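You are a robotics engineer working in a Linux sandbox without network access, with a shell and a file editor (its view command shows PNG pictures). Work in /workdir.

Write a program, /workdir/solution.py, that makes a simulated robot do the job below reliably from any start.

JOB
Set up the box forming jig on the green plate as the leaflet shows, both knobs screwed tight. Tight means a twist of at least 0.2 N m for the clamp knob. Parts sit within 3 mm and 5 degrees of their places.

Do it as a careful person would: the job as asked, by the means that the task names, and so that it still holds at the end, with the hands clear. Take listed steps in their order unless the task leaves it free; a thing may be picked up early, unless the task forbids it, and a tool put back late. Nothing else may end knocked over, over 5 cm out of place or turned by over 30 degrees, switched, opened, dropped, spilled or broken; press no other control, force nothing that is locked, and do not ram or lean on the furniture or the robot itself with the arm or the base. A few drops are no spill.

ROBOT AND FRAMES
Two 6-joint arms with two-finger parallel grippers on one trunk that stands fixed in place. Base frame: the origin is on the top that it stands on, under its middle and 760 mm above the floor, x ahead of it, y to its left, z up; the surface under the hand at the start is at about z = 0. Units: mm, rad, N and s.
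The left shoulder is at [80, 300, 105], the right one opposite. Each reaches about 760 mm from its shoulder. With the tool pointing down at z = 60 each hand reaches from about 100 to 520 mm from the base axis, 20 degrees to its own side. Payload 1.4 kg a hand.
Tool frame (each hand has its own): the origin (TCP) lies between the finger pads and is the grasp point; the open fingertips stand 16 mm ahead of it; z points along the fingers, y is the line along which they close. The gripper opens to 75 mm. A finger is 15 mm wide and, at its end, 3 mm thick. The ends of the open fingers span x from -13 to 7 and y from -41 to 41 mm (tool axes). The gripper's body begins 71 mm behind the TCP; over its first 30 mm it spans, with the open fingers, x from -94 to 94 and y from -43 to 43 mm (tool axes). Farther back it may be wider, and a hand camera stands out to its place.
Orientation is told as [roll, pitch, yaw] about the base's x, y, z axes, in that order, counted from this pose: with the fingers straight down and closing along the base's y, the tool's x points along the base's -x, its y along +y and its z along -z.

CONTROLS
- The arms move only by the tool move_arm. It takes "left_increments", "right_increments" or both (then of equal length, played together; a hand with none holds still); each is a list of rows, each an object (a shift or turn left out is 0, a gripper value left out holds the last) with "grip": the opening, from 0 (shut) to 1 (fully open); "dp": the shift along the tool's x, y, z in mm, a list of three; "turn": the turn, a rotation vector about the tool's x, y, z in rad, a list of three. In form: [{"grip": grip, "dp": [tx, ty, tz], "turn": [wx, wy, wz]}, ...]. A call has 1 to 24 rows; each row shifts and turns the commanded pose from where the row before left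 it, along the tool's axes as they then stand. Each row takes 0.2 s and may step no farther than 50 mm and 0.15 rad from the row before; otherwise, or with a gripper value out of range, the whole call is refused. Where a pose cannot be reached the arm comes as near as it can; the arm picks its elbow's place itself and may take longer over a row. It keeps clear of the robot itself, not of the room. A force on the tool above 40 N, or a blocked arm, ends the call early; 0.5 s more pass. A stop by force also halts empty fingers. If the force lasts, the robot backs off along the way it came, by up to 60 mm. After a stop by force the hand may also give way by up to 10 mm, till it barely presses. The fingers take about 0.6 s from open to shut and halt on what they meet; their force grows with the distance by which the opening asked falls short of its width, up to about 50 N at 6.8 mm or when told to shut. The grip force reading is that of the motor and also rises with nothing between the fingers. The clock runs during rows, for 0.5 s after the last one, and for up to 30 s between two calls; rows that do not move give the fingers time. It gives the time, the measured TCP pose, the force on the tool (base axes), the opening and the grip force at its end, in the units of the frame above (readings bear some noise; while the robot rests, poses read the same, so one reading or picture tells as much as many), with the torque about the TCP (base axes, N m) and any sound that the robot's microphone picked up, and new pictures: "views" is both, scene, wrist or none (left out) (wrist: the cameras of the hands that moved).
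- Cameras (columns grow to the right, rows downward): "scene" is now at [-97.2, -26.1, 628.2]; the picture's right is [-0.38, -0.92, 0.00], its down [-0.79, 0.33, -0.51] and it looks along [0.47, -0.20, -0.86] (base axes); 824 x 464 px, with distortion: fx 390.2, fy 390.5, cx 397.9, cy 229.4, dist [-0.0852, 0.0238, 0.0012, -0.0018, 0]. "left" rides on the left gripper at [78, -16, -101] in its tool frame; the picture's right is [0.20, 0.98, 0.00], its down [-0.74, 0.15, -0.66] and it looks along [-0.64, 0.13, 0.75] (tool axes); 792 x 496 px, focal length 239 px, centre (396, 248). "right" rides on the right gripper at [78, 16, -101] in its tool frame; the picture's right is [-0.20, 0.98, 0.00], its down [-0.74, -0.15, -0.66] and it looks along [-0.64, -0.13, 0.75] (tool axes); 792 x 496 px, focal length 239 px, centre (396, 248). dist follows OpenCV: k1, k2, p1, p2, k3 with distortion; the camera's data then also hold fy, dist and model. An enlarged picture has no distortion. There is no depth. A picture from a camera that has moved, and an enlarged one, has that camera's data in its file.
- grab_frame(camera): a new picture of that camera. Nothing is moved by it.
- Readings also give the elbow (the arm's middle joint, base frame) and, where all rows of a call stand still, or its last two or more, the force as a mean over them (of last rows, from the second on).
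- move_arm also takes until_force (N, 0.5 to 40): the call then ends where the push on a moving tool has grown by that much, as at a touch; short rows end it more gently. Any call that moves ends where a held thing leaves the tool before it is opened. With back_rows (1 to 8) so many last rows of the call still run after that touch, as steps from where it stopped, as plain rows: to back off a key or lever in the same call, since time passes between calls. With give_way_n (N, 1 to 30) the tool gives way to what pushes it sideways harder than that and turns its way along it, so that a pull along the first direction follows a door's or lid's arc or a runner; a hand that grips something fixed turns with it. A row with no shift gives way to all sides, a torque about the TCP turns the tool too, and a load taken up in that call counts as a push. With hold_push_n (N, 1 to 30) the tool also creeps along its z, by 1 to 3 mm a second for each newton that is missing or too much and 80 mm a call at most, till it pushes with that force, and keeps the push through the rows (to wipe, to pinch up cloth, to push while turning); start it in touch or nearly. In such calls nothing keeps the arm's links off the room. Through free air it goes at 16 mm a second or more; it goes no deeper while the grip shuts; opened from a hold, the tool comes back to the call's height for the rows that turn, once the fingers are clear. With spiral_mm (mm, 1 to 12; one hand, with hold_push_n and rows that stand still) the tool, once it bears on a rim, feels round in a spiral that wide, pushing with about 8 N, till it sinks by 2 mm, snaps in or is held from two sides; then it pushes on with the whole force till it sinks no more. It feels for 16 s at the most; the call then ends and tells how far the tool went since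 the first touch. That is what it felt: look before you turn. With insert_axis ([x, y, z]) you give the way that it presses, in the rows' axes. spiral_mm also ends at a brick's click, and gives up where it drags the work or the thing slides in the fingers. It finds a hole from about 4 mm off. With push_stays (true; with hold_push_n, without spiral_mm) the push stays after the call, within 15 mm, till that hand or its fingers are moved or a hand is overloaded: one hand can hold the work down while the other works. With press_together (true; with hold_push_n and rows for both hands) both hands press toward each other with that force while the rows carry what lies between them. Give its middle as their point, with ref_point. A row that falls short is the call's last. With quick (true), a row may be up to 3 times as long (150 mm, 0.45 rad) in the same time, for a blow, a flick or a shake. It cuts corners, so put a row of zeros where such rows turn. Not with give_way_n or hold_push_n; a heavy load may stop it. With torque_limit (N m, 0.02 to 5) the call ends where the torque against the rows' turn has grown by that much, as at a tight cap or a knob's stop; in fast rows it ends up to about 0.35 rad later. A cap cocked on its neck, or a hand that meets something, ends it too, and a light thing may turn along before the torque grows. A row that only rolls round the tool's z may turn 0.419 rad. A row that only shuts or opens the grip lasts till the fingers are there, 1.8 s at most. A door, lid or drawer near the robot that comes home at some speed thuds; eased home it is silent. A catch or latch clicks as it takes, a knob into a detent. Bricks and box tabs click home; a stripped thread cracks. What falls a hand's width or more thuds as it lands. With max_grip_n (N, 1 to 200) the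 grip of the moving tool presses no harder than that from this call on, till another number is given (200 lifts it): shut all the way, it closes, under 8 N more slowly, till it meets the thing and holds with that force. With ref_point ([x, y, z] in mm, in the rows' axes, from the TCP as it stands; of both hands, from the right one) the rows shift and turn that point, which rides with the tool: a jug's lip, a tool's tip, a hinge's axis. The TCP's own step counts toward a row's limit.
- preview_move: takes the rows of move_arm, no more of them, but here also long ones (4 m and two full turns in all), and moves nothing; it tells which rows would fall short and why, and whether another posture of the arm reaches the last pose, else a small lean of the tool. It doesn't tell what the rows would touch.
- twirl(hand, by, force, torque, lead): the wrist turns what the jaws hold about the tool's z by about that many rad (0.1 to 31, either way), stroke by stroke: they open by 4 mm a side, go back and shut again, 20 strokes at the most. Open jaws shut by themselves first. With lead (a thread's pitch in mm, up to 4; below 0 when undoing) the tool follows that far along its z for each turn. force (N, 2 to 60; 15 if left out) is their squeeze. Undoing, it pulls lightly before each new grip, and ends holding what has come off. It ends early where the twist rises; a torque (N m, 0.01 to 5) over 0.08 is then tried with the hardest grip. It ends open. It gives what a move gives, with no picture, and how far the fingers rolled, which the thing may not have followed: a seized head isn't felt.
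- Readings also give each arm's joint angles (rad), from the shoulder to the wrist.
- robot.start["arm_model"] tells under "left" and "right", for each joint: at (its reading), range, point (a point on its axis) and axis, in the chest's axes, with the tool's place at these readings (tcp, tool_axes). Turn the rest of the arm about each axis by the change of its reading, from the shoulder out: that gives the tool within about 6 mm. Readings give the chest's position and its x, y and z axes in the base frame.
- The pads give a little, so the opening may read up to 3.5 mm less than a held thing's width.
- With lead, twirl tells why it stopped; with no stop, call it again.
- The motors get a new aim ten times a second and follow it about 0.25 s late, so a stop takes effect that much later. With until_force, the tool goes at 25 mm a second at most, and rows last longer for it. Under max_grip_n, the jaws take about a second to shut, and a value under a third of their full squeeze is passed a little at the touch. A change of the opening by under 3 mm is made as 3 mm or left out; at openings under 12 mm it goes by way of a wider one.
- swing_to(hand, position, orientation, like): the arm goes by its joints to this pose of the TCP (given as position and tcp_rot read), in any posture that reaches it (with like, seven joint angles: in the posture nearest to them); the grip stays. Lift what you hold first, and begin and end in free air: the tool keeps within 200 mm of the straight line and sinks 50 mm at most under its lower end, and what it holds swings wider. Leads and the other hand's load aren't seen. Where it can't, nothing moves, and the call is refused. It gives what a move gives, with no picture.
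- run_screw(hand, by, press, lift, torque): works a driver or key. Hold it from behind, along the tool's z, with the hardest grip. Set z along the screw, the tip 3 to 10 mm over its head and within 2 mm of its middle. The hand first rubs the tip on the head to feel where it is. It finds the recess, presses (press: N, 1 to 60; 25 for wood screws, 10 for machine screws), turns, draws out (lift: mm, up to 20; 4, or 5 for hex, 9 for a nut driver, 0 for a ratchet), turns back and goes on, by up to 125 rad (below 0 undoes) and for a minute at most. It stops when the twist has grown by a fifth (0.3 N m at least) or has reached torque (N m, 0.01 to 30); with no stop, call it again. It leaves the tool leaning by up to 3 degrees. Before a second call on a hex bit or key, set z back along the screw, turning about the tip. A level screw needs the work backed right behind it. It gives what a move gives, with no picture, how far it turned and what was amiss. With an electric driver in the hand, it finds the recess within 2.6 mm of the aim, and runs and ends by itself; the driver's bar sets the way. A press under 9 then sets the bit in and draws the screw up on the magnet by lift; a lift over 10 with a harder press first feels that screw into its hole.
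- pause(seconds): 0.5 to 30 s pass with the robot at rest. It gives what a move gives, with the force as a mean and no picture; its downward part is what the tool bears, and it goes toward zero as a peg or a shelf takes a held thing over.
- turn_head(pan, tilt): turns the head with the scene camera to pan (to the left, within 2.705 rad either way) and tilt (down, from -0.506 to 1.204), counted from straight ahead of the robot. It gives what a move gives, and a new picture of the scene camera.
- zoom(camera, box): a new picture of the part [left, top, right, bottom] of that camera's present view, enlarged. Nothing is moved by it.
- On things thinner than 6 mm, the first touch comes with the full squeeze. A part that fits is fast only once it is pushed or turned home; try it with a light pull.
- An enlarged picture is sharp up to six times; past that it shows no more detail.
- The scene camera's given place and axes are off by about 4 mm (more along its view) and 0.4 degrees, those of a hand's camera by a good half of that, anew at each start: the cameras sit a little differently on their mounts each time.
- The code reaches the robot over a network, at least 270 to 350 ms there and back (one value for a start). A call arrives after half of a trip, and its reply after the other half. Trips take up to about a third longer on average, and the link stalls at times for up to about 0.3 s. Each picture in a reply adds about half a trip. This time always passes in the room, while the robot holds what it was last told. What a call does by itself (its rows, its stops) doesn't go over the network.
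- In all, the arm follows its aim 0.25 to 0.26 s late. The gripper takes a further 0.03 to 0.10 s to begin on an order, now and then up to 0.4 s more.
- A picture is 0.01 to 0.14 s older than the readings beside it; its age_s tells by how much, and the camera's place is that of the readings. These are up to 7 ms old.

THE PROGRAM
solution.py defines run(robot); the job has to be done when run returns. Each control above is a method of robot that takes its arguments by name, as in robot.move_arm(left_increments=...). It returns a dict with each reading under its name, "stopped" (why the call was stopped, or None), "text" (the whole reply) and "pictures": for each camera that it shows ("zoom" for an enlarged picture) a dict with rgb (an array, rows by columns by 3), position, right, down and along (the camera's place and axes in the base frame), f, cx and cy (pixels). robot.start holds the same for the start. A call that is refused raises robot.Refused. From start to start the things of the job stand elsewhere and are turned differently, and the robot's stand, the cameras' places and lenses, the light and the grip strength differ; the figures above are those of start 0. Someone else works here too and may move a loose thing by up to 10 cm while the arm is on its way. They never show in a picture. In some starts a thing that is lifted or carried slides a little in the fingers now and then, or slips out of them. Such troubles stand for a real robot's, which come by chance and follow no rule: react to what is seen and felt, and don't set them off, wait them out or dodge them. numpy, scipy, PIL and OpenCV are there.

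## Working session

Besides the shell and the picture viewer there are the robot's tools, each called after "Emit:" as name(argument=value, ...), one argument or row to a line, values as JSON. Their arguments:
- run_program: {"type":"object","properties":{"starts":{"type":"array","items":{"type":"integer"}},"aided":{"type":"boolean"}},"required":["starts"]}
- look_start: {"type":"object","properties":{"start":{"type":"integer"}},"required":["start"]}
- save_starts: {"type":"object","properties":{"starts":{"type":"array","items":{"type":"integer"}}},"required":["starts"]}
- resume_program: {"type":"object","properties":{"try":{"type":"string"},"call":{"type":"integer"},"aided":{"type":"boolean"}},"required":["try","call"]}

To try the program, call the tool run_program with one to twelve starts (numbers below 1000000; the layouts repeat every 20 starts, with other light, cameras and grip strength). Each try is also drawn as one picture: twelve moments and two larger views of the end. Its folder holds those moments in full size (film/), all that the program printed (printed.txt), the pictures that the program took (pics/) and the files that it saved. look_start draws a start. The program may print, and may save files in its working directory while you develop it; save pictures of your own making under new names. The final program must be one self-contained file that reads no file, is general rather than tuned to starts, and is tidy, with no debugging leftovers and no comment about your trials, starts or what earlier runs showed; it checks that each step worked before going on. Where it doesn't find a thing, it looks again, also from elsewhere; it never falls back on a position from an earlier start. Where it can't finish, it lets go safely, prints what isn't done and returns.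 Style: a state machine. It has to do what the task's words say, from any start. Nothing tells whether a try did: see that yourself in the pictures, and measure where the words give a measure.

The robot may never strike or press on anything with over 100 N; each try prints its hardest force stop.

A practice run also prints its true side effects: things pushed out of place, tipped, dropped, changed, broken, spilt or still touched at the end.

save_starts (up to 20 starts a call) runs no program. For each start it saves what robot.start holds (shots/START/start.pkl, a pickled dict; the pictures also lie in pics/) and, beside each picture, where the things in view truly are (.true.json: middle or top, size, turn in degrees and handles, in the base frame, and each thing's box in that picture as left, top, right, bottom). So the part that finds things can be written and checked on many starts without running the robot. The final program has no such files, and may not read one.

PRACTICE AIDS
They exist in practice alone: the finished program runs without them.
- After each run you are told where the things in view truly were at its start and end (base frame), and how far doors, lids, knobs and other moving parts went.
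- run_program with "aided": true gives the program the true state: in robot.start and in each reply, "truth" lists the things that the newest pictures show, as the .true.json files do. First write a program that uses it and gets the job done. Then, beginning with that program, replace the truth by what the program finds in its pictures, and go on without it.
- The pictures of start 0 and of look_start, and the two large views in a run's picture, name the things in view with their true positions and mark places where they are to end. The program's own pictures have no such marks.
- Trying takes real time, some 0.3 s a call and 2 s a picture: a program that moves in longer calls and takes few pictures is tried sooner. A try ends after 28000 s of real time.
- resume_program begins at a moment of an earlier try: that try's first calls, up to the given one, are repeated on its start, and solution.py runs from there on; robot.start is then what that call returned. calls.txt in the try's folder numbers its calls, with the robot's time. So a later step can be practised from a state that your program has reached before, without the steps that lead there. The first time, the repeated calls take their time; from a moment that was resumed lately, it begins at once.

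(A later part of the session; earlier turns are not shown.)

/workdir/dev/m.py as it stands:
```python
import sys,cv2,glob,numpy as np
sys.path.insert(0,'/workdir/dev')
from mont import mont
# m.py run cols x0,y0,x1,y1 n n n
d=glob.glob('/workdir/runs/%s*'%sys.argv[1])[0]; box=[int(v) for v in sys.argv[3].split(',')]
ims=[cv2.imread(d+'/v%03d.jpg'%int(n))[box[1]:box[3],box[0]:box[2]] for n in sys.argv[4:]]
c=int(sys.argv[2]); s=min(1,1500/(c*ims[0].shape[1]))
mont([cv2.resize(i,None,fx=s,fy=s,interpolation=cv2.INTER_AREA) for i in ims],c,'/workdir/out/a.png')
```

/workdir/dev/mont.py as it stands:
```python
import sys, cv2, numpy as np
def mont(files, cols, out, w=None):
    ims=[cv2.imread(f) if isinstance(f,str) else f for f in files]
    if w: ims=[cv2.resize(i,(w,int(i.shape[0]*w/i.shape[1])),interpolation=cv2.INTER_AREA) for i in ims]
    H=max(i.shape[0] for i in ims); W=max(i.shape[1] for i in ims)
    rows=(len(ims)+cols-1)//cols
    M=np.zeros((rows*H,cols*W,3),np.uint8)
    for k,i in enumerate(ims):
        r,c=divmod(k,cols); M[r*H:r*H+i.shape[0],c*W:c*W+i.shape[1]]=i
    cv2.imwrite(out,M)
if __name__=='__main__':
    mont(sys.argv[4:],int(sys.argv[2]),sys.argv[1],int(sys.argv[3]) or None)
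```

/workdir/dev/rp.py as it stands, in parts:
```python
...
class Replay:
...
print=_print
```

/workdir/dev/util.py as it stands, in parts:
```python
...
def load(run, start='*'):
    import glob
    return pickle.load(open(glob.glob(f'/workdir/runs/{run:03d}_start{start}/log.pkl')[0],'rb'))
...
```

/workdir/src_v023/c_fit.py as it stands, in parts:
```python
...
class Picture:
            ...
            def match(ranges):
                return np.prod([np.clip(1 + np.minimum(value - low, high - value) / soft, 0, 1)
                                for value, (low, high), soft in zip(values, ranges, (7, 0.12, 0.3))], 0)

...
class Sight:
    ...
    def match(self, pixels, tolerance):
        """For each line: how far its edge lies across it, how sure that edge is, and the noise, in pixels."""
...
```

```bash
cd /workdir; sed -n 150,222p runs/023_start115/log.txt | cut -c1-260; sed -n 280,360p runs/023_start115/log.txt | cut -c1-230
```

```text
#357 t=655 choose
== knob right cost 40.7 w 26 steep 19 from [ 188.5 -349.6   16.3] to [ 289.9 -144.6   21.7] STAGE 6.7s
#357 t=655 approach
  v361 0.8s plate 0.75/166 C [-0.8  0.2 -0.1  0.1  0.2 -0.1] focus 0.54/184 at [ 187.8 -346.    15.2] tilt 90.0 
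  s361 7.6s plate [ 289.9 -153.6    0. ] -89.9 | knob [ 188. -346.   16.] t90 q0.38 
  seated 0.51/276 0.28/134 0.74/142 0.77/118 0.80/134 0.75/129 0.72/151 0.49/87
#361 t=667 choose
== knob right cost 37.9 w 20 steep 8 from [ 187.9 -345.8   15.6] to [ 289.9 -144.6   21.7] STAGE 7.4s
#361 t=667 approach
  v365 0.6s plate 0.85/49 C [ 0.7 -1.  -0.  -0.2 -0.1 -0.1] focus 0.54/130 at [ 189.2 -343.9   14.9] tilt 90.0 
  s365 7.2s plate [ 289.9 -153.6    0. ] -89.9 MISSING knob
  seated 0.84/49 0.00/0 0.00/0 0.00/0 0.46/5 0.00/0 0.00/0 0.00/0
!! Setback in state approach: the knob is not where it was
#365 t=689 recover
#367 t=700 survey
  s372 9.5s plate [ 286.9 -152.6    0. ] -89.9 | former [ 305. -395.    4.] t0 q0.66 | stick [ 213. -448.    5.] t0 q0.56 | knob [ 183. -341.   20.] t90 q0.45 
  seated 0.82/299 0.78/149 0.84/125 0.83/117 0.81/139 0.82/140 0.82/157 0.62/75
#372 t=706 choose
== knob right cost 40.3 w 26 steep 29 from [ 182.5 -341.1   19.9] to [ 286.8 -143.6   21.7] STAGE 7.8s
#372 t=706 approach
  v376 0.8s plate 0.71/132 C [ 1.5 -0.7 -0.1  0.1 -0.  -0.2] focus 0.61/143 at [ 185.6 -345.5   13.3] tilt 90.0 
  = knob right cost 40.3 w 26 steep 30 from [ 185.6 -345.5   13.3] to [ 286.8 -143.6   21.7] STAGE 8.5s
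#376 t=732 grip
  v379 0.7s plate 0.75/136 C [ 1.  -0.6  0.3  0.1  0.2 -0.3] focus 0.55/156 at [ 185.7 -345.7   13.3] tilt 90.0 
#388 t=755 carry
#389 t=760 aim
  v391 0.6s plate 0.81/278 C [ 1.8 -1.3  0.1 -0.3 -0.1  0. ] held 0.53/73 slip [ 1.5  1.1  2.3 -0.   0.2  2.5] off [ 0.6 -1.9 26.3  0.8 -0.5 -3.2] 
  v395 0.7s plate 0.82/275 C [ 1.3 -0.8  0.2 -0.2 -0.2  0.2] held 0.52/74 slip [ 1.8 -0.2  1.7  0.  -0.1 -2.9] off [ 0.2 -0.9 13.5  0.2  1.5  5.2] 
  v399 0.7s plate 0.83/283 C [ 1.9 -1.6  0.2 -0.2 -0.1 -0.1] held 0.55/74 slip [ 1.7  1.1  1.5 -0.   0.2  2.3] off [-0.9  0.6 13.  -0.2 -1.5 -4.8] LOW knob:0.39/69
  v403 0.7s plate 0.82/273 C [ 1.2 -0.8  0.6 -0.2 -0.1  0.1] held 0.55/73 slip [ 1.5  1.1  1.4 -0.   0.2  2.6] off [ 1.  -0.6 13.5 -0.2  0.1 -0.5] 
  v407 0.7s plate 0.82/275 C [ 0.8 -0.5  0.2 -0.2 -0.1  0.1] held 0.57/74 slip [ 1.1  0.5  1.5 -0.   0.8  0.1] off [-0.  -0.2 14.2 -0.6  0.5  2.3] LOW knob:0.40/74
#410 t=779 insert
  height -1.2 [1.3, 1.6, 1.4]
#412 t=782 release
  v416 0.6s plate 0.81/274 C [ 1.7 -1.5  0.5 -0.1 -0.2 -0. ] focus 0.49/178 at [ 289.4 -143.5   22.3] tilt 90.0 seat [ 2.6  0.1  0.6  0.   3.2 -0.4] LOW knob:0.37/91
#416 t=785 choose
== knob right cost 18.4 w 26 steep 30 from [ 289.4 -143.5   22.3] to [ 283.7 -105.8   10. ] STAGE 7.9s
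#416 t=785 approach
  v421 0.6s plate 0.82/277 C [ 2.  -2.  -0.5 -0.1 -0.2 -0. ] focus 0.57/135 at [ 287.5 -142.9   22. ] tilt 90.0 
  = knob right cost 19.5 w 26 steep 31 from [ 287.5 -142.9   22. ] to [ 283.7 -105.8   10. ] STAGE 8.5s
#421 t=803 grip
  v424 0.6s plate 0.82/285 C [ 1.4 -2.  -0.1 -0.1 -0.1 -0.1] focus 0.59/139 at [ 288.1 -143.2   23.4] tilt 90.0 
   #432 move_arm stopped in row 1 (right hand): the force on the tool passed its limit at 41 N (the readings are from after the
!! Setback in state grip: stopped in row 1 (right hand): the force on the tool passed its limit at 41 N (the readings are from after the stop); the commanded pose is now the measured one
#432 t=824 recover
   #433 move_arm {'stops so far': '1, the hardest at 41 N'}
   #434 move_arm {'stops so far': '1, the hardest at 41 N'}
#434 t=827 survey
   #435 move_arm {'stops so far': '1, the hardest at 41 N'}
   #436 turn_head {'stops so far': '1, the hardest at 41 N'}
  s439 8.9s plate [ 286.2 -153.     0. ] -90.0 | former [ 304. -396.    5.] t0 q0.67 | stick [ 213. -449.    5.] t0 q0.57 | knob [ 263. -112.    7.] t0 q0.36 
  seated 0.83/300 0.79/149 0.84/125 0.83/117 0.80/136 0.82/140 0.82/157 0.63/75
#439 t=834 choose
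== knob right cost 0.6 w 26 steep 0 from [ 262.8 -111.7    7.4] to [ 357.2 -152.9   32. ] slot 0.3s
#439 t=834 approach
   #440 move_arm {'stops so far': '1, the hardest at 41 N'}
   #441 move_arm {'stops so far': '1, the hardest at 41 N'}
   #442 move_arm {'stops so far': '1, the hardest at 41 N'}
  v444 0.6s plate 0.80/302 C [ 2.   0.6 -0.3  0.  -0.2  0.1] focus 0.41/141 at [ 262.8 -111.7    7.4] tilt 0.0 
  s444 7.2s plate [ 286.2 -153.     0. ] -90.0 | knob [ 264. -111.   14.] t22 q0.38 
  seated 0.67/316 0.15/144 0.55/134 0.79/128 0.79/126 0.78/135 0.37/150 0.50/73
!! Setback in state approach: the knob is not where it was
#444 t=854 recover
   #445 move_arm {'stops so far': '1, the hardest at 41 N'}
   #446 move_arm {'stops so far': '1, the hardest at 41 N'}
#446 t=865 survey
   #447 move_arm {'stops so far': '1, the hardest at 41 N'}
   #448 move_arm {'stops so far': '1, the hardest at 41 N'}
   #449 turn_head {'stops so far': '1, the hardest at 41 N'}
  s452 9.4s plate [ 286.4 -154.1    0. ] -89.8 | former [ 304. -397.    5.] t0 q0.66 | stick [ 213. -450.    5.] t0 q0.57 MISSING knob
  seated 0.83/309 0.79/149 0.84/125 0.83/117 0.83/137 0.82/140 0.82/157 0.63/75
#452 t=873 choose
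#452 t=873 search
#489 t=1041 survey
   #490 move_arm {'stops so far': '1, the hardest at 41 N'}
   #491 turn_head {'stops so far': '1, the hardest at 41 N'}
  s494 8.4s plate [ 285.3 -152.6    0. ] -89.9 | former [ 304. -395.    4.] t0 q0.66 | stick [ 212. -448.    5.] t0 q0.57 | knob [ 274. -111.   21.] t90 q0.38 
  seated 0.83/300 0.77/149 0.83/125 0.83/117 0.83/136 0.82/140 0.82/157 0.62/75
#494 t=1054 choose
== knob left cost 23.2 w 26 steep 45 from [ 273.6 -111.2   21.2] to [ 282.7 -152.6   10.1] STAGE 7.1s
#494 t=1054 approach
   #495 move_arm {'stops so far': '1, the hardest at 41 N'}
   #496 move_arm {'stops so far': '1, the hardest at 41 N'}
   #497 move_arm {'stops so far': '1, the hardest at 41 N'}
  v499 0.7s plate 0.82/358 C [ 2.4 -0.5 -0.7  0.  -0.3 -0.1] focus 0.43/108 at [ 273.6 -111.2   21.2] tilt 90.0 
  s499 7.1s plate [ 285.3 -152.6    0. ] -89.9 MISSING knob
  seated 0.82/252 0.74/145 0.69/151 0.81/130 0.84/92 0.83/108 0.77/148 0.50/86
!! Setback in state approach: the knob is not where it was
#499 t=1081 recover
   #500 move_arm {'stops so far': '1, the hardest at 41 N'}
   #501 move_arm {'stops so far': '1, the hardest at 41 N'}
#501 t=1093 survey
   #502 move_arm {'stops so far': '1, the hardest at 41 N'}
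   #503 move_arm {'stops so far': '1, the hardest at 41 N'}
   #504 turn_head {'stops so far': '1, the hardest at 41 N'}
  s507 9.5s plate [ 286.6 -152.8    0. ] -89.9 | former [ 304. -395.    5.] t0 q0.66 | stick [ 213. -448.    5.] t0 q0.58 MISSING knob
  seated 0.83/311 0.77/150 0.83/125 0.83/117 0.83/137 0.82/140 0.82/157 0.63/75
#507 t=1102 choose
#507 t=1102 search
   #508 turn_head {'stops so far': '1, the hardest at 41 N'}
  s512 7.9s plate [ 286.6 -152.8    0. ] -89.9 MISSING knob
  seated 0.18/297 0.23/148 0.36/142 0.33/134 0.10/134 0.22/139 0.13/157 0.26/75
   #513 turn_head {'stops so far': '1, the hardest at 41 N'}
  s517 7.7s plate [ 286.6 -152.8    0. ] -89.9 MISSING knob
  seated 0.25/320 0.16/151 0.34/127 0.37/117 0.14/139 0.15/132 0.11/150 0.44/75
   #518 move_arm {'stops so far': '1, the hardest at 41 N'}
   #519 move_arm {'stops so far': '1, the hardest at 41 N'}
  v520 0.4s plate 0.68/217 C [ 2.2 -0.1 -0.1  0.1 -0.2  0.3] 
  s520 6.7s plate [ 286.6 -152.8    0. ] -89.9 | knob [ 263. -117.   12.] t35 q0.51 
  seated 0.67/314 0.68/141 0.20/137 0.83/117 0.82/119 0.81/120 0.22/153 0.55/83
#520 t=1145 choose
== knob left cost 10.4 w 26 steep 20 from [ 263.4 -116.7   12. ] to [ 286.5 -107.8    8. ] STAGE 7.5s
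#520 t=1145 approach
   #521 move_arm {'stops so far': '1, the hardest at 41 N'}
   #522 move_arm {'stops so far': '1, the hardest at 41 N'}
  v524 0.5s plate 0.80/225 C [ 2.9 -0.4  0.5 -0.2 -0.2  0.1] focus 0.77/100 at [ 262.5 -114.1   15.4] tilt 35.8 
  = knob left cost 10.9 w 26 steep 22 from [ 262.5 -114.1   15.4] to [ 286.5 -107.8    8. ] STAGE 8.0s
#524 t=1172 grip
   #525 move_arm {'stops so far': '1, the hardest at 41 N'}
   #526 move_arm {'stops so far': '1, the hardest at 41 N'}
  v528 0.6s plate 0.82/190 C [ 2.9  0.1  0.3 -0.1 -0.1  0.3] focus 0.70/110 at [ 263.4 -115.9   14.2] tilt 37.2 
   #529 move_arm {'stops so far': '1, the hardest at 41 N'}
   #530 move_arm {'stops so far': '1, the hardest at 41 N'}
   #531 move_arm {'stops so far': '1, the hardest at 41 N'}
   #532 move_arm {'stops so far': '1, the hardest at 41 N'}
   #533 move_arm {'stops so far': '1, the hardest at 41 N'}
   #534 move_arm {'stops so far': '1, the hardest at 41 N'}
   #535 move_arm {'stops so far': '1, the hardest at 41 N'}
#535 t=1193 carry
   #536 move_arm {'stops so far': '1, the hardest at 41 N'}
#536 t=1197 aim
  v538 0.6s plate 0.84/301 C [ 3.   0.   0.2 -0.1 -0.1  0.1] held 0.75/51 slip [ 0.3 -1.   1.   0.1 -0.3  0.4] off [-0.8 -3.5 30.8 -0.7 -1.2 -0.7] 
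   #539 move_arm {'stops so far': '1, the hardest at 41 N'}
   #540 move_arm {'stops so far': '1, the hardest at 41 N'}
   #541 move_arm {'stops so far': '1, the hardest at 41 N'}
   #542 move_arm {'stops so far': '1, the hardest at 41 N'}
   #543 move_arm {'stops so far': '1, the hardest at 41 N'}
  v545 0.5s plate 0.84/265 C [ 1.6 -0.2  0.6 -0.1 -0.  -0. ] held 0.75/51 slip [ 0.7 -0.5  1.9  0.  -0.3  0.2] off [ 0.3 -0.3 13.7  0.1  0.2  0.1] 
#545 t=1204 insert
   #546 move_arm {'stops so far': '1, the hardest at 41 N'}
   #547 move_arm {'stops so far': '1, the hardest at 41 N'}
   #548 move_arm {'stops so far': '1, the hardest at 41 N'}
  height 3.6 [-2.1, 5.7, 5.5]
#548 t=1210 release
   #549 move_arm {'stops so far': '1, the hardest at 41 N'}
   #550 move_arm {'stops so far': '1, the hardest at 41 N'}
  v552 0.5s plate 0.85/279 C [ 1.1 -0.5  0.7 -0.1 -0.1 -0.1] focus 0.77/125 at [ 292.4 -106.7    9.6] tilt 0.0 seat [ 5.9  1.1  1.6 -0.   0.  -3.3] 
#552 t=1213 choose
== knob right cost 2.6 w 26 steep 0 from [ 292.4 -106.7    9.6] to [ 357.6 -152.7   32. ] slot 0.3s
#552 t=1213 approach
   #553 move_arm {'stops so far': '1, the hardest at 41 N'}
   #554 move_arm {'stops so far': '1, the hardest at 41 N'}
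   #555 move_arm {'stops so far': '1, the hardest at 41 N'}
   #556 move_arm {'stops so far': '1, the hardest at 41 N'}
```

```bash
cd /workdir; cat > /tmp/q1.py <<'E'
exec(open('/workdir/dev/rp.py').read())
R=Replay('023_start115')
for n in range(417,435):
    name,k,r=R.R[n]
    if name=='move_arm':
        rows=k.get('right_increments') or k.get('left_increments')
        print(n,len(rows),np.round(np.sum([q.get('dp',[0,0,0]) for q in rows],0),1),[q['grip'] for q in rows if 'grip' in q],'t',r['t'],r['right_position'],r['right_tcp_rot'],r['right_ft_force'],r['right_grip_width'],r.get('stopped'), r['right_joint angles'])
    else: print(n,name)
print(R.R[432][2]['text'])
E
python3 /tmp/q1.py; python3 dev/m.py 023_start115 2 0,0,1584,992 416 421 424 444 2>&1 | tail -1; ls runs/023_start115/film
```

```text
417 1 [0 0 0] [0.49333333333333335] t 795.6 [286.2, -153.6, 72.1] [-0.042, 0.253, 1.541] [0.2, 0.2, -1.0] 37.4 None [0.805, 0.262, 0.0, 1.812, 1.229, 1.772, -0.724]
418 24 [ 22.3  60.8 -16.8] [] t 801.3 [272.2, -154.2, 95.0] [0.082, 0.384, -1.145] [0.8, -0.6, -0.9] 37.4 None [0.19, -0.065, 0.0, 2.124, 1.089, 1.178, 1.349]
419 6 [-20.5  17.8  11.9] [] t 803.3 [292.0, -161.5, 77.8] [-0.044, 0.492, -1.618] [0.5, 0.3, 0.3] 37.4 None [0.089, -0.086, 0.0, 2.264, 0.939, 1.077, 1.702]
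420 grab_frame
421 zoom
422 3 [-10.4  -1.5   8.7] [] t 814.0 [289.7, -166.0, 65.0] [0.12, 0.494, -1.539] [2.7, 0.6, 0.4] 37.4 None [0.077, -0.185, 0.0, 2.412, 0.754, 1.087, 1.686]
423 grab_frame
424 zoom
425 1 [-3.6 -3.5  4.3] [] t 816.5 [286.3, -167.4, 59.2] [0.178, 0.49, -1.529] [0.5, -0.3, 0.4] 37.4 None [0.077, -0.239, 0.0, 2.485, 0.675, 1.096, 1.703]
426 3 [-11.1   0.6  21.9] [] t 817.9 [291.0, -167.0, 40.8] [0.181, 0.491, -1.53] [-3.4, -1.8, 8.9] 37.4 None [0.077, -0.18, 0.0, 2.525, 0.572, 1.096, 1.709]
427 1 [-2.7 -1.2  5. ] [] t 819.0 [291.4, -166.8, 40.5] [0.178, 0.492, -1.536] [-2.7, -2.5, 15.4] 37.4 None [0.079, -0.178, 0.0, 2.525, 0.572, 1.096, 1.714]
428 1 [-2.7 -1.5  4.6] [] t 820.0 [291.4, -167.0, 40.0] [0.164, 0.497, -1.543] [-3.9, -4.7, 20.2] 37.4 None [0.075, -0.168, 0.0, 2.519, 0.579, 1.089, 1.712]
429 1 [-2.3 -1.4  4.3] [] t 821.0 [291.4, -166.9, 39.7] [0.164, 0.497, -1.543] [-2.9, -3.2, 24.8] 37.4 None [0.077, -0.168, 0.0, 2.519, 0.578, 1.091, 1.712]
430 1 [-2.2 -1.3  3.9] [] t 822.0 [291.0, -167.0, 38.4] [0.176, 0.497, -1.539] [-3.7, -5.4, 29.2] 37.4 None [0.077, -0.175, 0.0, 2.532, 0.559, 1.093, 1.716]
431 1 [-1.5 -0.8  2.9] [] t 823.1 [290.9, -166.6, 37.7] [0.173, 0.494, -1.541] [-4.3, -6.4, 34.2] 37.4 None [0.077, -0.169, 0.0, 2.531, 0.56, 1.094, 1.716]
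432 1 [0 0 0] [0.0] t 824.2 [283.5, -162.8, 43.1] [0.133, 0.537, -1.565] [-3.3, -0.7, 3.0] 13.9 stopped in row 1 (right hand): the force on the tool passed its limit at 41 N (the readings are from after the stop); the commanded pose is now the measured one [0.073, -0.18, 0.0, 2.532, 0.597, 1.051, 1.726]
433 1 [0 0 0] [0.33199999999999996] t 825.4 [288.1, -163.1, 44.4] [0.161, 0.536, -1.55] [-2.2, -1.0, 6.4] 25.2 None [0.073, -0.183, 0.0, 2.531, 0.578, 1.054, 1.724]
434 4 [ 25.5   6.1 -43.2] [] t 827.0 [285.0, -163.2, 85.2] [0.148, 0.513, -1.549] [0.0, -0.1, -0.3] 24.9 None [0.084, -0.271, 0.0, 2.405, 0.803, 1.075, 1.726]
t: 824.2
left_position: [77.7, 690.0, 195.6]
left_tcp_rot: [0.007, -0.455, 1.561]
left_ft_force: [-0.6, -1.0, 0.0]
left_mean force: [-0.16, 0.47, -0.34]
left_wrist_torque: [0.0, 0.0, 0.02]
left_grip_width: 40.9
left_grasp_force: 0.1
left_joint angles: [-1.518, 0.236, 0.0, 1.299, 1.154, 1.597, 0.037]
left_elbow: [64.0, 382.0, 362.0]
right_position: [283.5, -162.8, 43.1]
right_tcp_rot: [0.133, 0.537, -1.565]
right_ft_force: [-3.3, -0.7, 3.0]
right_mean force: [-6.62, -5.54, 32.45]
right_wrist_torque: [-0.42, 0.18, -0.08]
right_grip_width: 13.9
right_grasp_force: 0.3
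right_joint angles: [0.073, -0.18, 0.0, 2.532, 0.597, 1.051, 1.726]
right_elbow: [32.9, -302.0, 365.0]
right joints allow a turn about the tool's z of: [0.175, -4.014]
chest position: [-0.1, -0.0, 105.1]
chest axes: [[1.0, 0.0, 0.0], [0.0, 1.0, 0.0], [0.0, 0.0, 1.0]]
head pan, tilt: [-0.3, 1.002]
stops so far: 1, the hardest at 41 N
stopped in row 1 (right hand): the force on the tool passed its limit at 41 N (the readings are from after the stop); the commanded pose is now the measured one
00_0s.png
01_71s.png
02_124s.png
03_220s.png
04_342s.png
05_530s.png
06_743s.png
07_873s.png
08_999s.png
09_1128s.png
10_1391s.png
11_1590s.png
```

View /workdir/out/a.png

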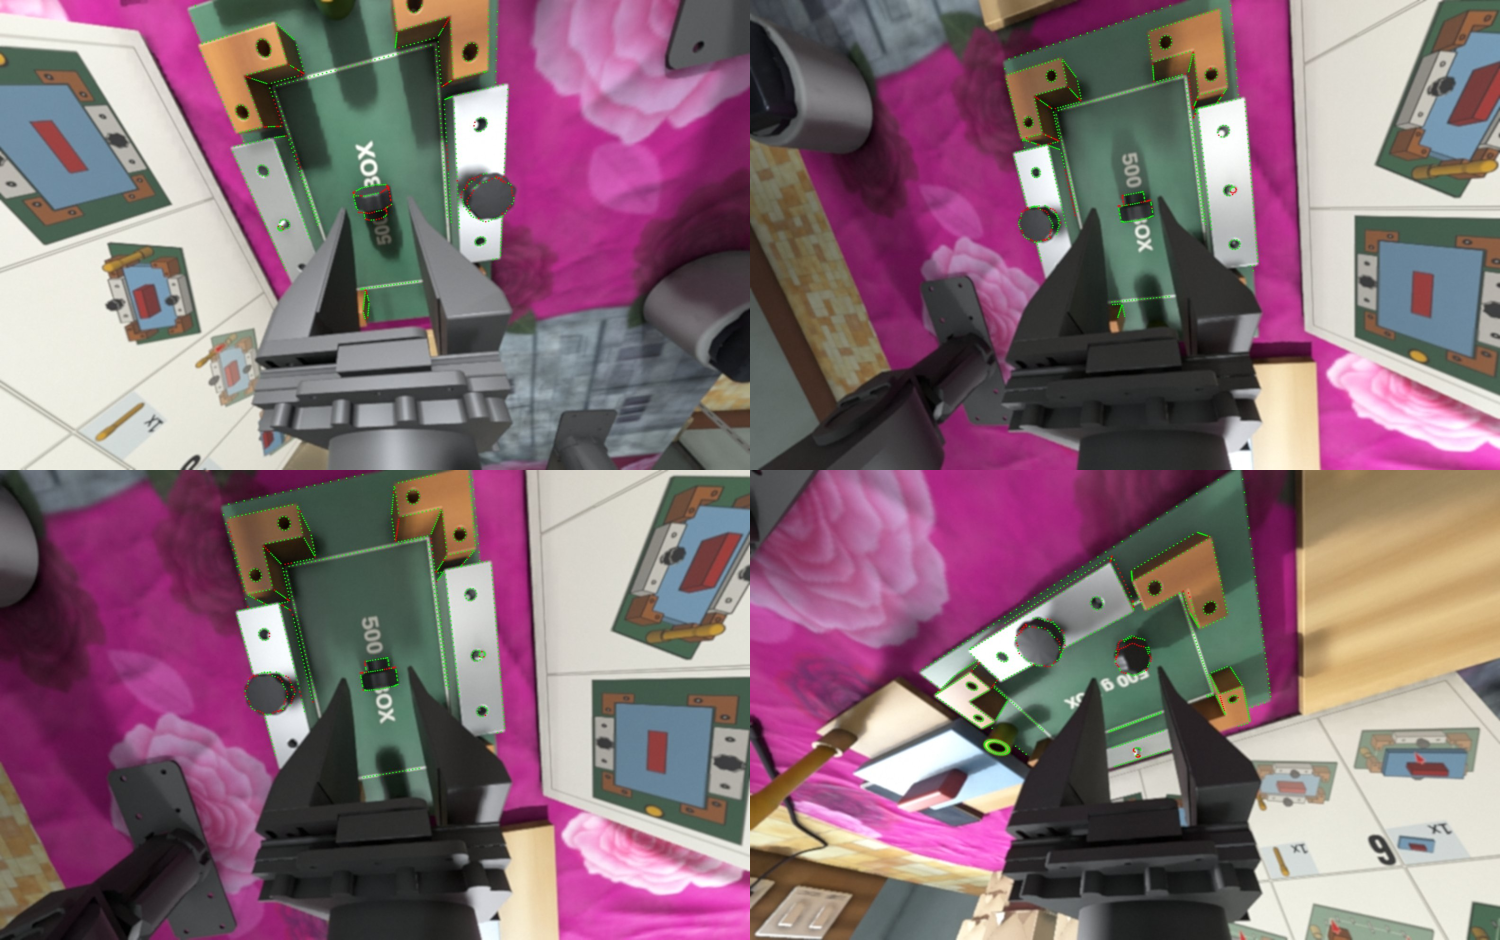

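```bash
cd /workdir; cat > /tmp/q2.py <<'E'
import glob,pickle,re,numpy as np,collections
F=collections.defaultdict(list)
for d in sorted(glob.glob('/workdir/runs/02[0-3]_*')):
    st={};kind=None
    marks=[]
    for l in open(d+'/log.txt'):
        m=re.match(r'== (\w+)',l); kind=m.group(1) if m else kind
        m=re.match(r'#(\d+) t=\d+ (\w+)',l)
        if m: marks.append((int(m.group(1)),m.group(2),kind))
    try: f=open(d+'/replies.pkl','rb')
    except: continue
    while True:
        try: n,name,k,r=pickle.load(f)
        except EOFError: break
        if name!='move_arm': continue
        s=[m for m in marks if m[0]<n]
        if not s: continue
        s=s[-1]; h='left' if 'left_increments' in k else 'right'
        F[s[1]].append((r[h+'_ft_force'][2],np.linalg.norm(r[h+'_ft_force']),d[-12:],n,s[2]))
for s,v in F.items():
    z=np.array([a[0] for a in v]); a=np.array([a[1] for a in v])
    print(s,len(v),'z',np.percentile(z,[0,1,50,90,99,100]).round(1),'abs',np.percentile(a,[50,90,99,100]).round(1))
for s in('grip','aim','tighten','release','insert','retry','thread'):
    print(s,[(round(a[1]),a[2][-8:],a[3],a[4]) for a in sorted(F[s],key=lambda a:-a[1])[:14]])
E
python3 /tmp/q2.py
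```

```text
survey 96 z [-5.  -4.7 -0.7  3.2  4.2  4.3] abs [4.5 6.9 7.8 8. ]
calibrate 177 z [-5.4 -5.   0.7  2.7  4.   4.8] abs [3.5 7.2 9.  9.1]
approach 856 z [-6.4 -4.9  0.2  2.2  3.9  5.8] abs [ 1.9  6.1  9.7 11.6]
grip 1838 z [-5.  -4.1  0.4  1.7 18.5 34.2] abs [ 1.9  5.8 19.1 35.1]
carry 274 z [-5.7 -5.2  0.1  1.4  2.4  3. ] abs [ 2.3  5.1 11.1 12.8]
aim 1380 z [-5.4 -4.6 -0.5  0.9  1.8  2.9] abs [ 2.1  5.4  9.1 11. ]
insert 730 z [-4.5 -3.8 -0.1  4.4 13.  34.5] abs [ 2.2  6.1 13.5 35.9]
release 516 z [-4.2 -3.4 -0.6  1.1  2.3 33.5] abs [ 1.5  3.6  8.3 35.2]
recover 72 z [-3.1 -2.9 -0.2  1.3 24.6 31.3] abs [ 1.4  3.6 24.7 31.4]
thread 212 z [-14.9 -12.4   1.2   6.5   9.2   9.5] abs [ 5.6 10.8 13.2 15.2]
tighten 3817 z [-3.1 -2.1  0.2  1.3  3.5  8.5] abs [1.7 4.2 7.1 9.5]
inspect 30 z [-4.1 -4.  -0.6  3.3  3.6  3.6] abs [4.1 6.8 7.5 7.5]
search 57 z [-4.6 -4.4  0.4  2.2  3.1  3.3] abs [3.1 5.4 7.2 7.7]
retry 74 z [-4.8 -3.9 -0.8  3.2  5.2  5.8] abs [3.1 4.7 7.  7. ]
grip [(35, 'start115', 431, 'knob'), (31, '_start95', 455, 'knob'), (30, 'start115', 430, 'knob'), (29, '_start95', 454, 'knob'), (28, 'start135', 331, 'knob'), (28, '_start95', 531, 'knob'), (27, 'start135', 330, 'knob'), (25, 'start115', 429, 'knob'), (25, 'start135', 329, 'knob'), (25, '_start95', 532, 'knob'), (25, '_start95', 453, 'knob'), (24, '_start95', 530, 'knob'), (23, '_start95', 529, 'knob'), (22, 'start135', 410, 'knob')]
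aim [(11, '_start65', 156, 'fence'), (11, '_start98', 199, 'fence'), (11, '_start69', 177, 'fence'), (11, 'start135', 176, 'fence'), (11, '_start92', 102, 'block'), (10, '_start77', 152, 'fence'), (10, '_start97', 157, 'fence'), (10, '_start83', 155, 'fence'), (10, '_start77', 150, 'fence'), (10, 'start135', 182, 'fence'), (10, '_start95', 123, 'block'), (10, 'start135', 181, 'fence'), (9, '_start92', 98, 'block'), (9, 'start135', 173, 'fence')]
tighten [(10, '_start69', 234, 'knob'), (9, 'start118', 206, 'knob'), (9, '_start72', 509, 'knob'), (9, '_start77', 431, 'knob'), (8, '_start61', 267, 'knob'), (8, '_start80', 438, 'knob'), (8, '_start83', 284, 'knob'), (8, '_start66', 362, 'knob'), (8, '_start90', 353, 'knob'), (8, '_start80', 364, 'knob'), (8, '_start97', 240, 'knob'), (8, '_start80', 411, 'knob'), (8, '_start97', 418, 'knob'), (8, '_start76', 269, 'knob')]
release [(35, '_start98', 365, 'knob'), (29, '_start78', 327, 'knob'), (20, 'start118', 327, 'knob'), (10, '_start44', 195, 'fence'), (10, '_start97', 116, 'block'), (8, '_start98', 207, 'fence'), (8, 'start115', 550, 'knob'), (8, '_start44', 96, 'block'), (8, '_start95', 129, 'block'), (7, '_start44', 196, 'fence'), (7, '_start97', 339, 'knob'), (7, '_start44', 154, 'fence'), (6, '_start83', 95, 'block'), (6, 'start115', 97, 'block')]
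insert [(36, '_start98', 364, 'knob'), (31, '_start78', 326, 'knob'), (26, '_start98', 363, 'knob'), (23, 'start118', 326, 'knob'), (22, '_start78', 325, 'knob'), (15, 'start115', 33, 'block'), (15, '_start98', 362, 'knob'), (14, '_start95', 35, 'block'), (13, 'start118', 325, 'knob'), (13, '_start78', 497, 'stick'), (12, '_start78', 664, 'stick'), (12, '_start98', 37, 'block'), (12, '_start77', 363, 'knob'), (12, '_start78', 324, 'knob')]
retry [(7, '_start80', 316, 'knob'), (7, '_start78', 665, 'stick'), (6, '_start78', 513, 'stick'), (6, '_start72', 43, 'block'), (6, '_start80', 315, 'knob'), (5, '_start78', 498, 'stick'), (5, 'start115', 161, 'fence'), (5, '_start78', 512, 'stick'), (5, '_start78', 534, 'stick'), (5, '_start95', 36, 'block'), (4, 'start115', 34, 'block'), (4, '_start78', 161, 'fence'), (4, '_start78', 666, 'stick'), (4, 'start115', 169, 'fence')]
thread [(15, '_start80', 190, 'knob'), (13, '_start75', 648, 'knob'), (13, '_start77', 189, 'knob'), (13, '_start66', 267, 'knob'), (13, '_start93', 201, 'knob'), (13, '_start76', 196, 'knob'), (13, '_start98', 247, 'knob'), (13, '_start79', 208, 'knob'), (12, '_start72', 472, 'knob'), (12, '_start75', 204, 'knob'), (12, '_start68', 186, 'knob'), (12, '_start79', 327, 'knob'), (12, 'start135', 221, 'knob'), (12, '_start92', 182, 'knob')]
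```

```bash
cd /workdir; grep -B16 -A14 '^#36[0-9] t=.* insert' runs/023_start98/log.txt | cut -c1-220; echo; grep -B14 -A10 '^#32[0-9] t=.* insert' runs/023_start118/log.txt | cut -c1-220; cat > /tmp/q3.py <<'E'
import sys,glob,pickle,numpy as np
d=glob.glob('/workdir/runs/%s*'%sys.argv[1])[0]; a,b=map(int,sys.argv[2:4])
f=open(d+'/replies.pkl','rb')
while True:
    try: n,name,k,r=pickle.load(f)
    except EOFError: break
    if a<=n<=b:
        if name!='move_arm': print(n,name); continue
        h='left' if 'left_increments' in k else 'right'; rows=k[h+'_increments']
        print(n,h,len(rows),np.round(np.sum([q.get('dp',[0,0,0]) for q in rows],0),1),[round(q['grip'],2) for q in rows if 'grip' in q],'t',r['t'],r[h+'_position'],r[h+'_tcp_rot'],r[h+'_ft_force'],r[h+'_wrist_torque'],r[h+'_grip_width'],(r.get('stopped') or '')[:60])
E
cp /tmp/q3.py dev/calls.py; python3 dev/calls.py 023_start98 358 367;  python3 dev/calls.py 023_start118 321 329
```

```text
  v298 0.5s plate 0.83/226 C [-0.3  0.2 -0.2 -0.  -0.1  0.1] focus 0.61/148 at [ 221.2 -153.3   34.7] tilt 0.0 
  v317 0.6s plate 0.83/220 C [-0.5 -0.5  0.1 -0.1  0.   0.1] focus 0.56/150 at [ 221.3 -153.3   33. ] tilt 0.0 
   #326 move_arm stopped in row 4 (right hand): the torque grew by the amount asked; the commanded pose is now the measured one
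  v330 0.5s plate 0.84/224 C [-0.2 -0.3 -0.1 -0.  -0.   0.1] focus 0.59/150 at [ 221.3 -153.4   32.5] tilt 0.0 
  twists [17. 21. 29. 32. 32. 44. 40.] friction 0.06
#342 t=660 choose
== knob right cost 28.3 w 26 steep 30 from [ 189.8 -396.8   14.3] to [ 292.4 -112.1   10.1] STAGE 7.1s
#342 t=660 approach
  v346 0.6s plate 0.57/230 C [ 0.2  0.6 -0.2 -0.  -0.2 -0. ] focus 0.70/154 at [ 190.  -398.5   13.3] tilt 90.0 LOW block:0.10/142 fence:0.19/76 knob:0.00/72
  = knob right cost 30.9 w 26 steep 31 from [ 190.  -398.5   13.3] to [ 292.4 -112.1   10.1] STAGE 8.1s
#346 t=672 grip
  v349 0.6s plate 0.61/215 C [-0.4  0.3 -0.1 -0.  -0.1 -0.2] focus 0.70/148 at [ 189.6 -398.3   13.5] tilt 90.0 LOW block:0.12/142 knob:0.00/43
#353 t=690 carry
#354 t=696 aim
  v356 0.6s plate 0.84/257 C [-0.1 -0.7  0.4  0.1  0.   0. ] held 0.80/56 slip [ 0.3  0.6 -1.2  0.2  0.1  3.6] off [ 2.5 -2.2 26.4 -0.5  2.3 -3. ] 
  v360 0.6s plate 0.84/253 C [-0.4 -0.5  0.2  0.1  0.   0. ] held 0.79/57 slip [ 0.5  0.7 -0.9  0.2  0.   3.9] off [-0.  -0.1 14.3 -0.1  0.5 -0.1] 
#360 t=700 insert
  height 4.3 [-3.8, -9.3, 34.5]
#364 t=709 release
  v368 0.6s plate 0.84/213 C [-0.6  0.4  0.4  0.1  0.1  0. ] focus 0.74/96 at [ 291.9 -116.5    6.7] tilt 0.0 seat [-0.6 -8.1 -1.3  0.   0.   1.4] 
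#368 t=712 choose
== knob right cost 0.1 w 26 steep 0 from [ 291.9 -116.5    6.7] to [ 363.3 -153.6   32. ] slot 0.3s
#368 t=712 approach
  v372 0.6s plate 0.81/307 C [-0.5  0.6 -0.2 -0.  -0.1  0.1] focus 0.71/142 at [ 295.8 -115.4    8. ] tilt 0.0 
  = knob right cost 0.0 w 26 steep 0 from [ 295.8 -115.4    8. ] to [ 363.3 -153.6   32. ] slot 1.1s
#372 t=718 grip
  v375 0.6s plate 0.83/305 C [ 0.1  0.3 -0.1  0.1 -0.   0. ] focus 0.66/147 at [ 295.8 -115.4    8.1] tilt 0.0 
#379 t=728 carry
#380 t=734 aim
  v382 0.6s plate 0.84/234 C [-0.1  0.1  0.2 -0.  -0.   0.2] held 0.65/66 slip [-0.8  0.1  0.6 -0.1  0.   0.7] off [-0.3  1.1 22.8  0.5 -0.5 -1.1] 
  v387 0.6s plate 0.85/194 C [-0.1 -0.3 -0.1 -0.1  0.1 -0. ] held 0.64/66 slip [-0.8  0.2  0.7  0.   0.   0.3] off [-0.2  0.6 10.2 -0.1 -0.2  0.6] 

  v304 0.4s plate 0.00/0 C [ 0.4 -0.6  0.2 -0.1  0.   0. ] focus 0.47/140 at [ 189.9 -381.5   21.6] tilt 90.0 
  s304 7.2s plate [ 288.5 -150.4   -0. ] -89.9 | knob [ 190. -388.   22.] t90 q0.44 
  seated 0.00/0 0.00/0 0.00/0 0.00/0 0.00/0 0.00/0 0.00/0 0.00/0
#304 t=643 choose
== knob right cost 28.2 w 26 steep 47 from [ 189.6 -387.7   21.5] to [ 290.2 -108.5   10. ] STAGE 7.1s
#304 t=643 approach
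  v308 0.6s plate 0.49/204 C [-0.3 -0.   0.1 -0.  -0.2 -0.1] focus 0.72/148 at [ 184.7 -394.8   14.3] tilt 90.0 LOW block:0.07/135 fence:0.23/79 fence:0.36/138 knob:0.02/92
  = knob right cost 31.2 w 26 steep 32 from [ 184.7 -394.8   14.3] to [ 288.4 -109.    10.1] STAGE 8.0s
#308 t=665 grip
  v312 0.7s plate 0.57/216 C [ 0.4 -0.3 -0.3 -0.  -0.1 -0. ] focus 0.69/151 at [ 185.8 -395.1   13.9] tilt 90.0 LOW block:0.02/137 fence:0.21/69 knob:0.01/62
#316 t=684 carry
#317 t=689 aim
  v319 0.6s plate 0.84/255 C [-0.8 -0.7  0.2  0.   0.1  0.1] held 0.81/57 slip [ 0.9  0.3 -1.3  0.1 -0.1  2. ] off [ 5.2 -1.6 25.8 -0.6  0.8 -1.6] 
  v323 0.6s plate 0.84/253 C [-0.5 -0.6  0.3  0.   0.1  0.1] held 0.80/56 slip [ 1.   0.4 -0.7  0.1 -0.   1.7] off [-0.5  0.6 13.  -0.   0.   0.3] 
#323 t=693 insert
  height 6.9 [-2.4, -8.1, 21.0]
#326 t=700 release
  v330 0.5s plate 0.83/230 C [-0.1 -0.5  0.3 -0.   0.  -0.1] focus 0.73/88 at [ 290.3 -107.     7.7] tilt 0.0 seat [ 1.9 -1.6 -0.3 -0.  -0.   5.6] 
#330 t=703 choose
== knob right cost 0.1 w 26 steep 0 from [ 290.3 -107.     7.7] to [ 359.5 -150.2   32. ] slot 0.3s
#330 t=703 approach
  v334 0.6s plate 0.83/285 C [-0.   1.  -0.2 -0.1  0.   0. ] focus 0.74/138 at [ 291.3 -106.5    8.4] tilt 0.0 
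  = knob right cost 0.0 w 26 steep 0 from [ 291.3 -106.5    8.4] to [ 359.5 -150.2   32. ] slot 1.1s
#334 t=709 grip
  v338 0.6s plate 0.82/274 C [ 0.4  0.6 -0.2  0.1 -0.1 -0.1] focus 0.72/144 at [ 290.7 -106.6    8.3] tilt 0.0 
358 right 1 [ 0.4  0.6 -1.5] [] t 700.1 [288.7, -118.6, 51.0] [0.072, 0.808, -1.499] [-2.8, 0.6, -1.5] [0.02, -0.04, -0.03] 26.1 
359 grab_frame
360 zoom
361 right 5 [-9.6 -0.9  9.2] [] t 703.8 [289.1, -117.9, 44.4] [0.085, 0.817, -1.484] [-0.1, -4.1, 9.7] [-1.03, 0.28, 0.15] 26.1 
362 right 3 [-5.3 -1.   4.2] [] t 705.4 [290.9, -118.6, 44.9] [0.073, 0.827, -1.506] [-1.4, -4.0, 14.0] [-1.57, 0.53, 0.06] 26.1 
363 right 4 [-8.  -2.9  7.7] [] t 707.1 [291.8, -118.7, 44.6] [0.068, 0.829, -1.52] [-1.7, -7.1, 24.5] [-2.93, 0.91, 0.2] 26.1 
364 right 4 [-7.7 -3.8  7.5] [] t 708.9 [291.5, -118.7, 41.0] [0.052, 0.827, -1.534] [-3.8, -9.3, 34.5] [-4.04, 1.22, 0.13] 26.1 
365 right 1 [0 0 0] [0.49] t 710.2 [295.4, -118.8, 42.0] [0.091, 0.824, -1.508] [-2.6, -10.5, 33.5] [-3.95, 1.39, 0.23] 37.1 
366 right 4 [ 29.4   2.4 -27.3] [] t 712.0 [282.3, -115.8, 50.0] [0.115, 0.782, -1.44] [-3.2, -0.1, 0.7] [0.0, -0.05, -0.02] 37.1 
367 grab_frame
321 right 1 [1.3 1.8 0.6] [] t 693.2 [287.8, -117.7, 51.4] [0.052, 0.815, -1.524] [-0.6, -0.1, -2.1] [-0.02, -0.03, 0.03] 26.0 
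322 grab_frame
323 zoom
324 right 5 [-9.2  0.   7.8] [] t 696.6 [288.9, -116.2, 44.3] [0.057, 0.815, -1.52] [1.1, -2.2, 3.8] [-0.36, 0.16, 0.06] 26.0 
325 right 4 [-7.9 -1.   4.6] [] t 698.2 [291.2, -117.8, 46.4] [0.04, 0.85, -1.55] [-0.4, -4.6, 12.3] [-1.39, 0.49, 0.19] 26.0 
326 right 4 [-8.5 -3.3  6.9] [] t 699.9 [291.9, -118.0, 45.3] [0.033, 0.846, -1.562] [-2.4, -8.1, 21.0] [-2.67, 0.59, -0.17] 26.0 
327 right 1 [0 0 0] [0.49] t 701.1 [296.8, -117.7, 46.0] [0.08, 0.836, -1.532] [-1.2, -4.5, 19.6] [-2.35, 0.9, 0.24] 37.0 
328 right 4 [ 29.7   2.1 -27. ] [] t 702.8 [284.6, -117.8, 60.8] [0.054, 0.794, -1.525] [0.1, 0.3, -1.8] [0.02, -0.01, -0.05] 37.1 
329 grab_frame
```

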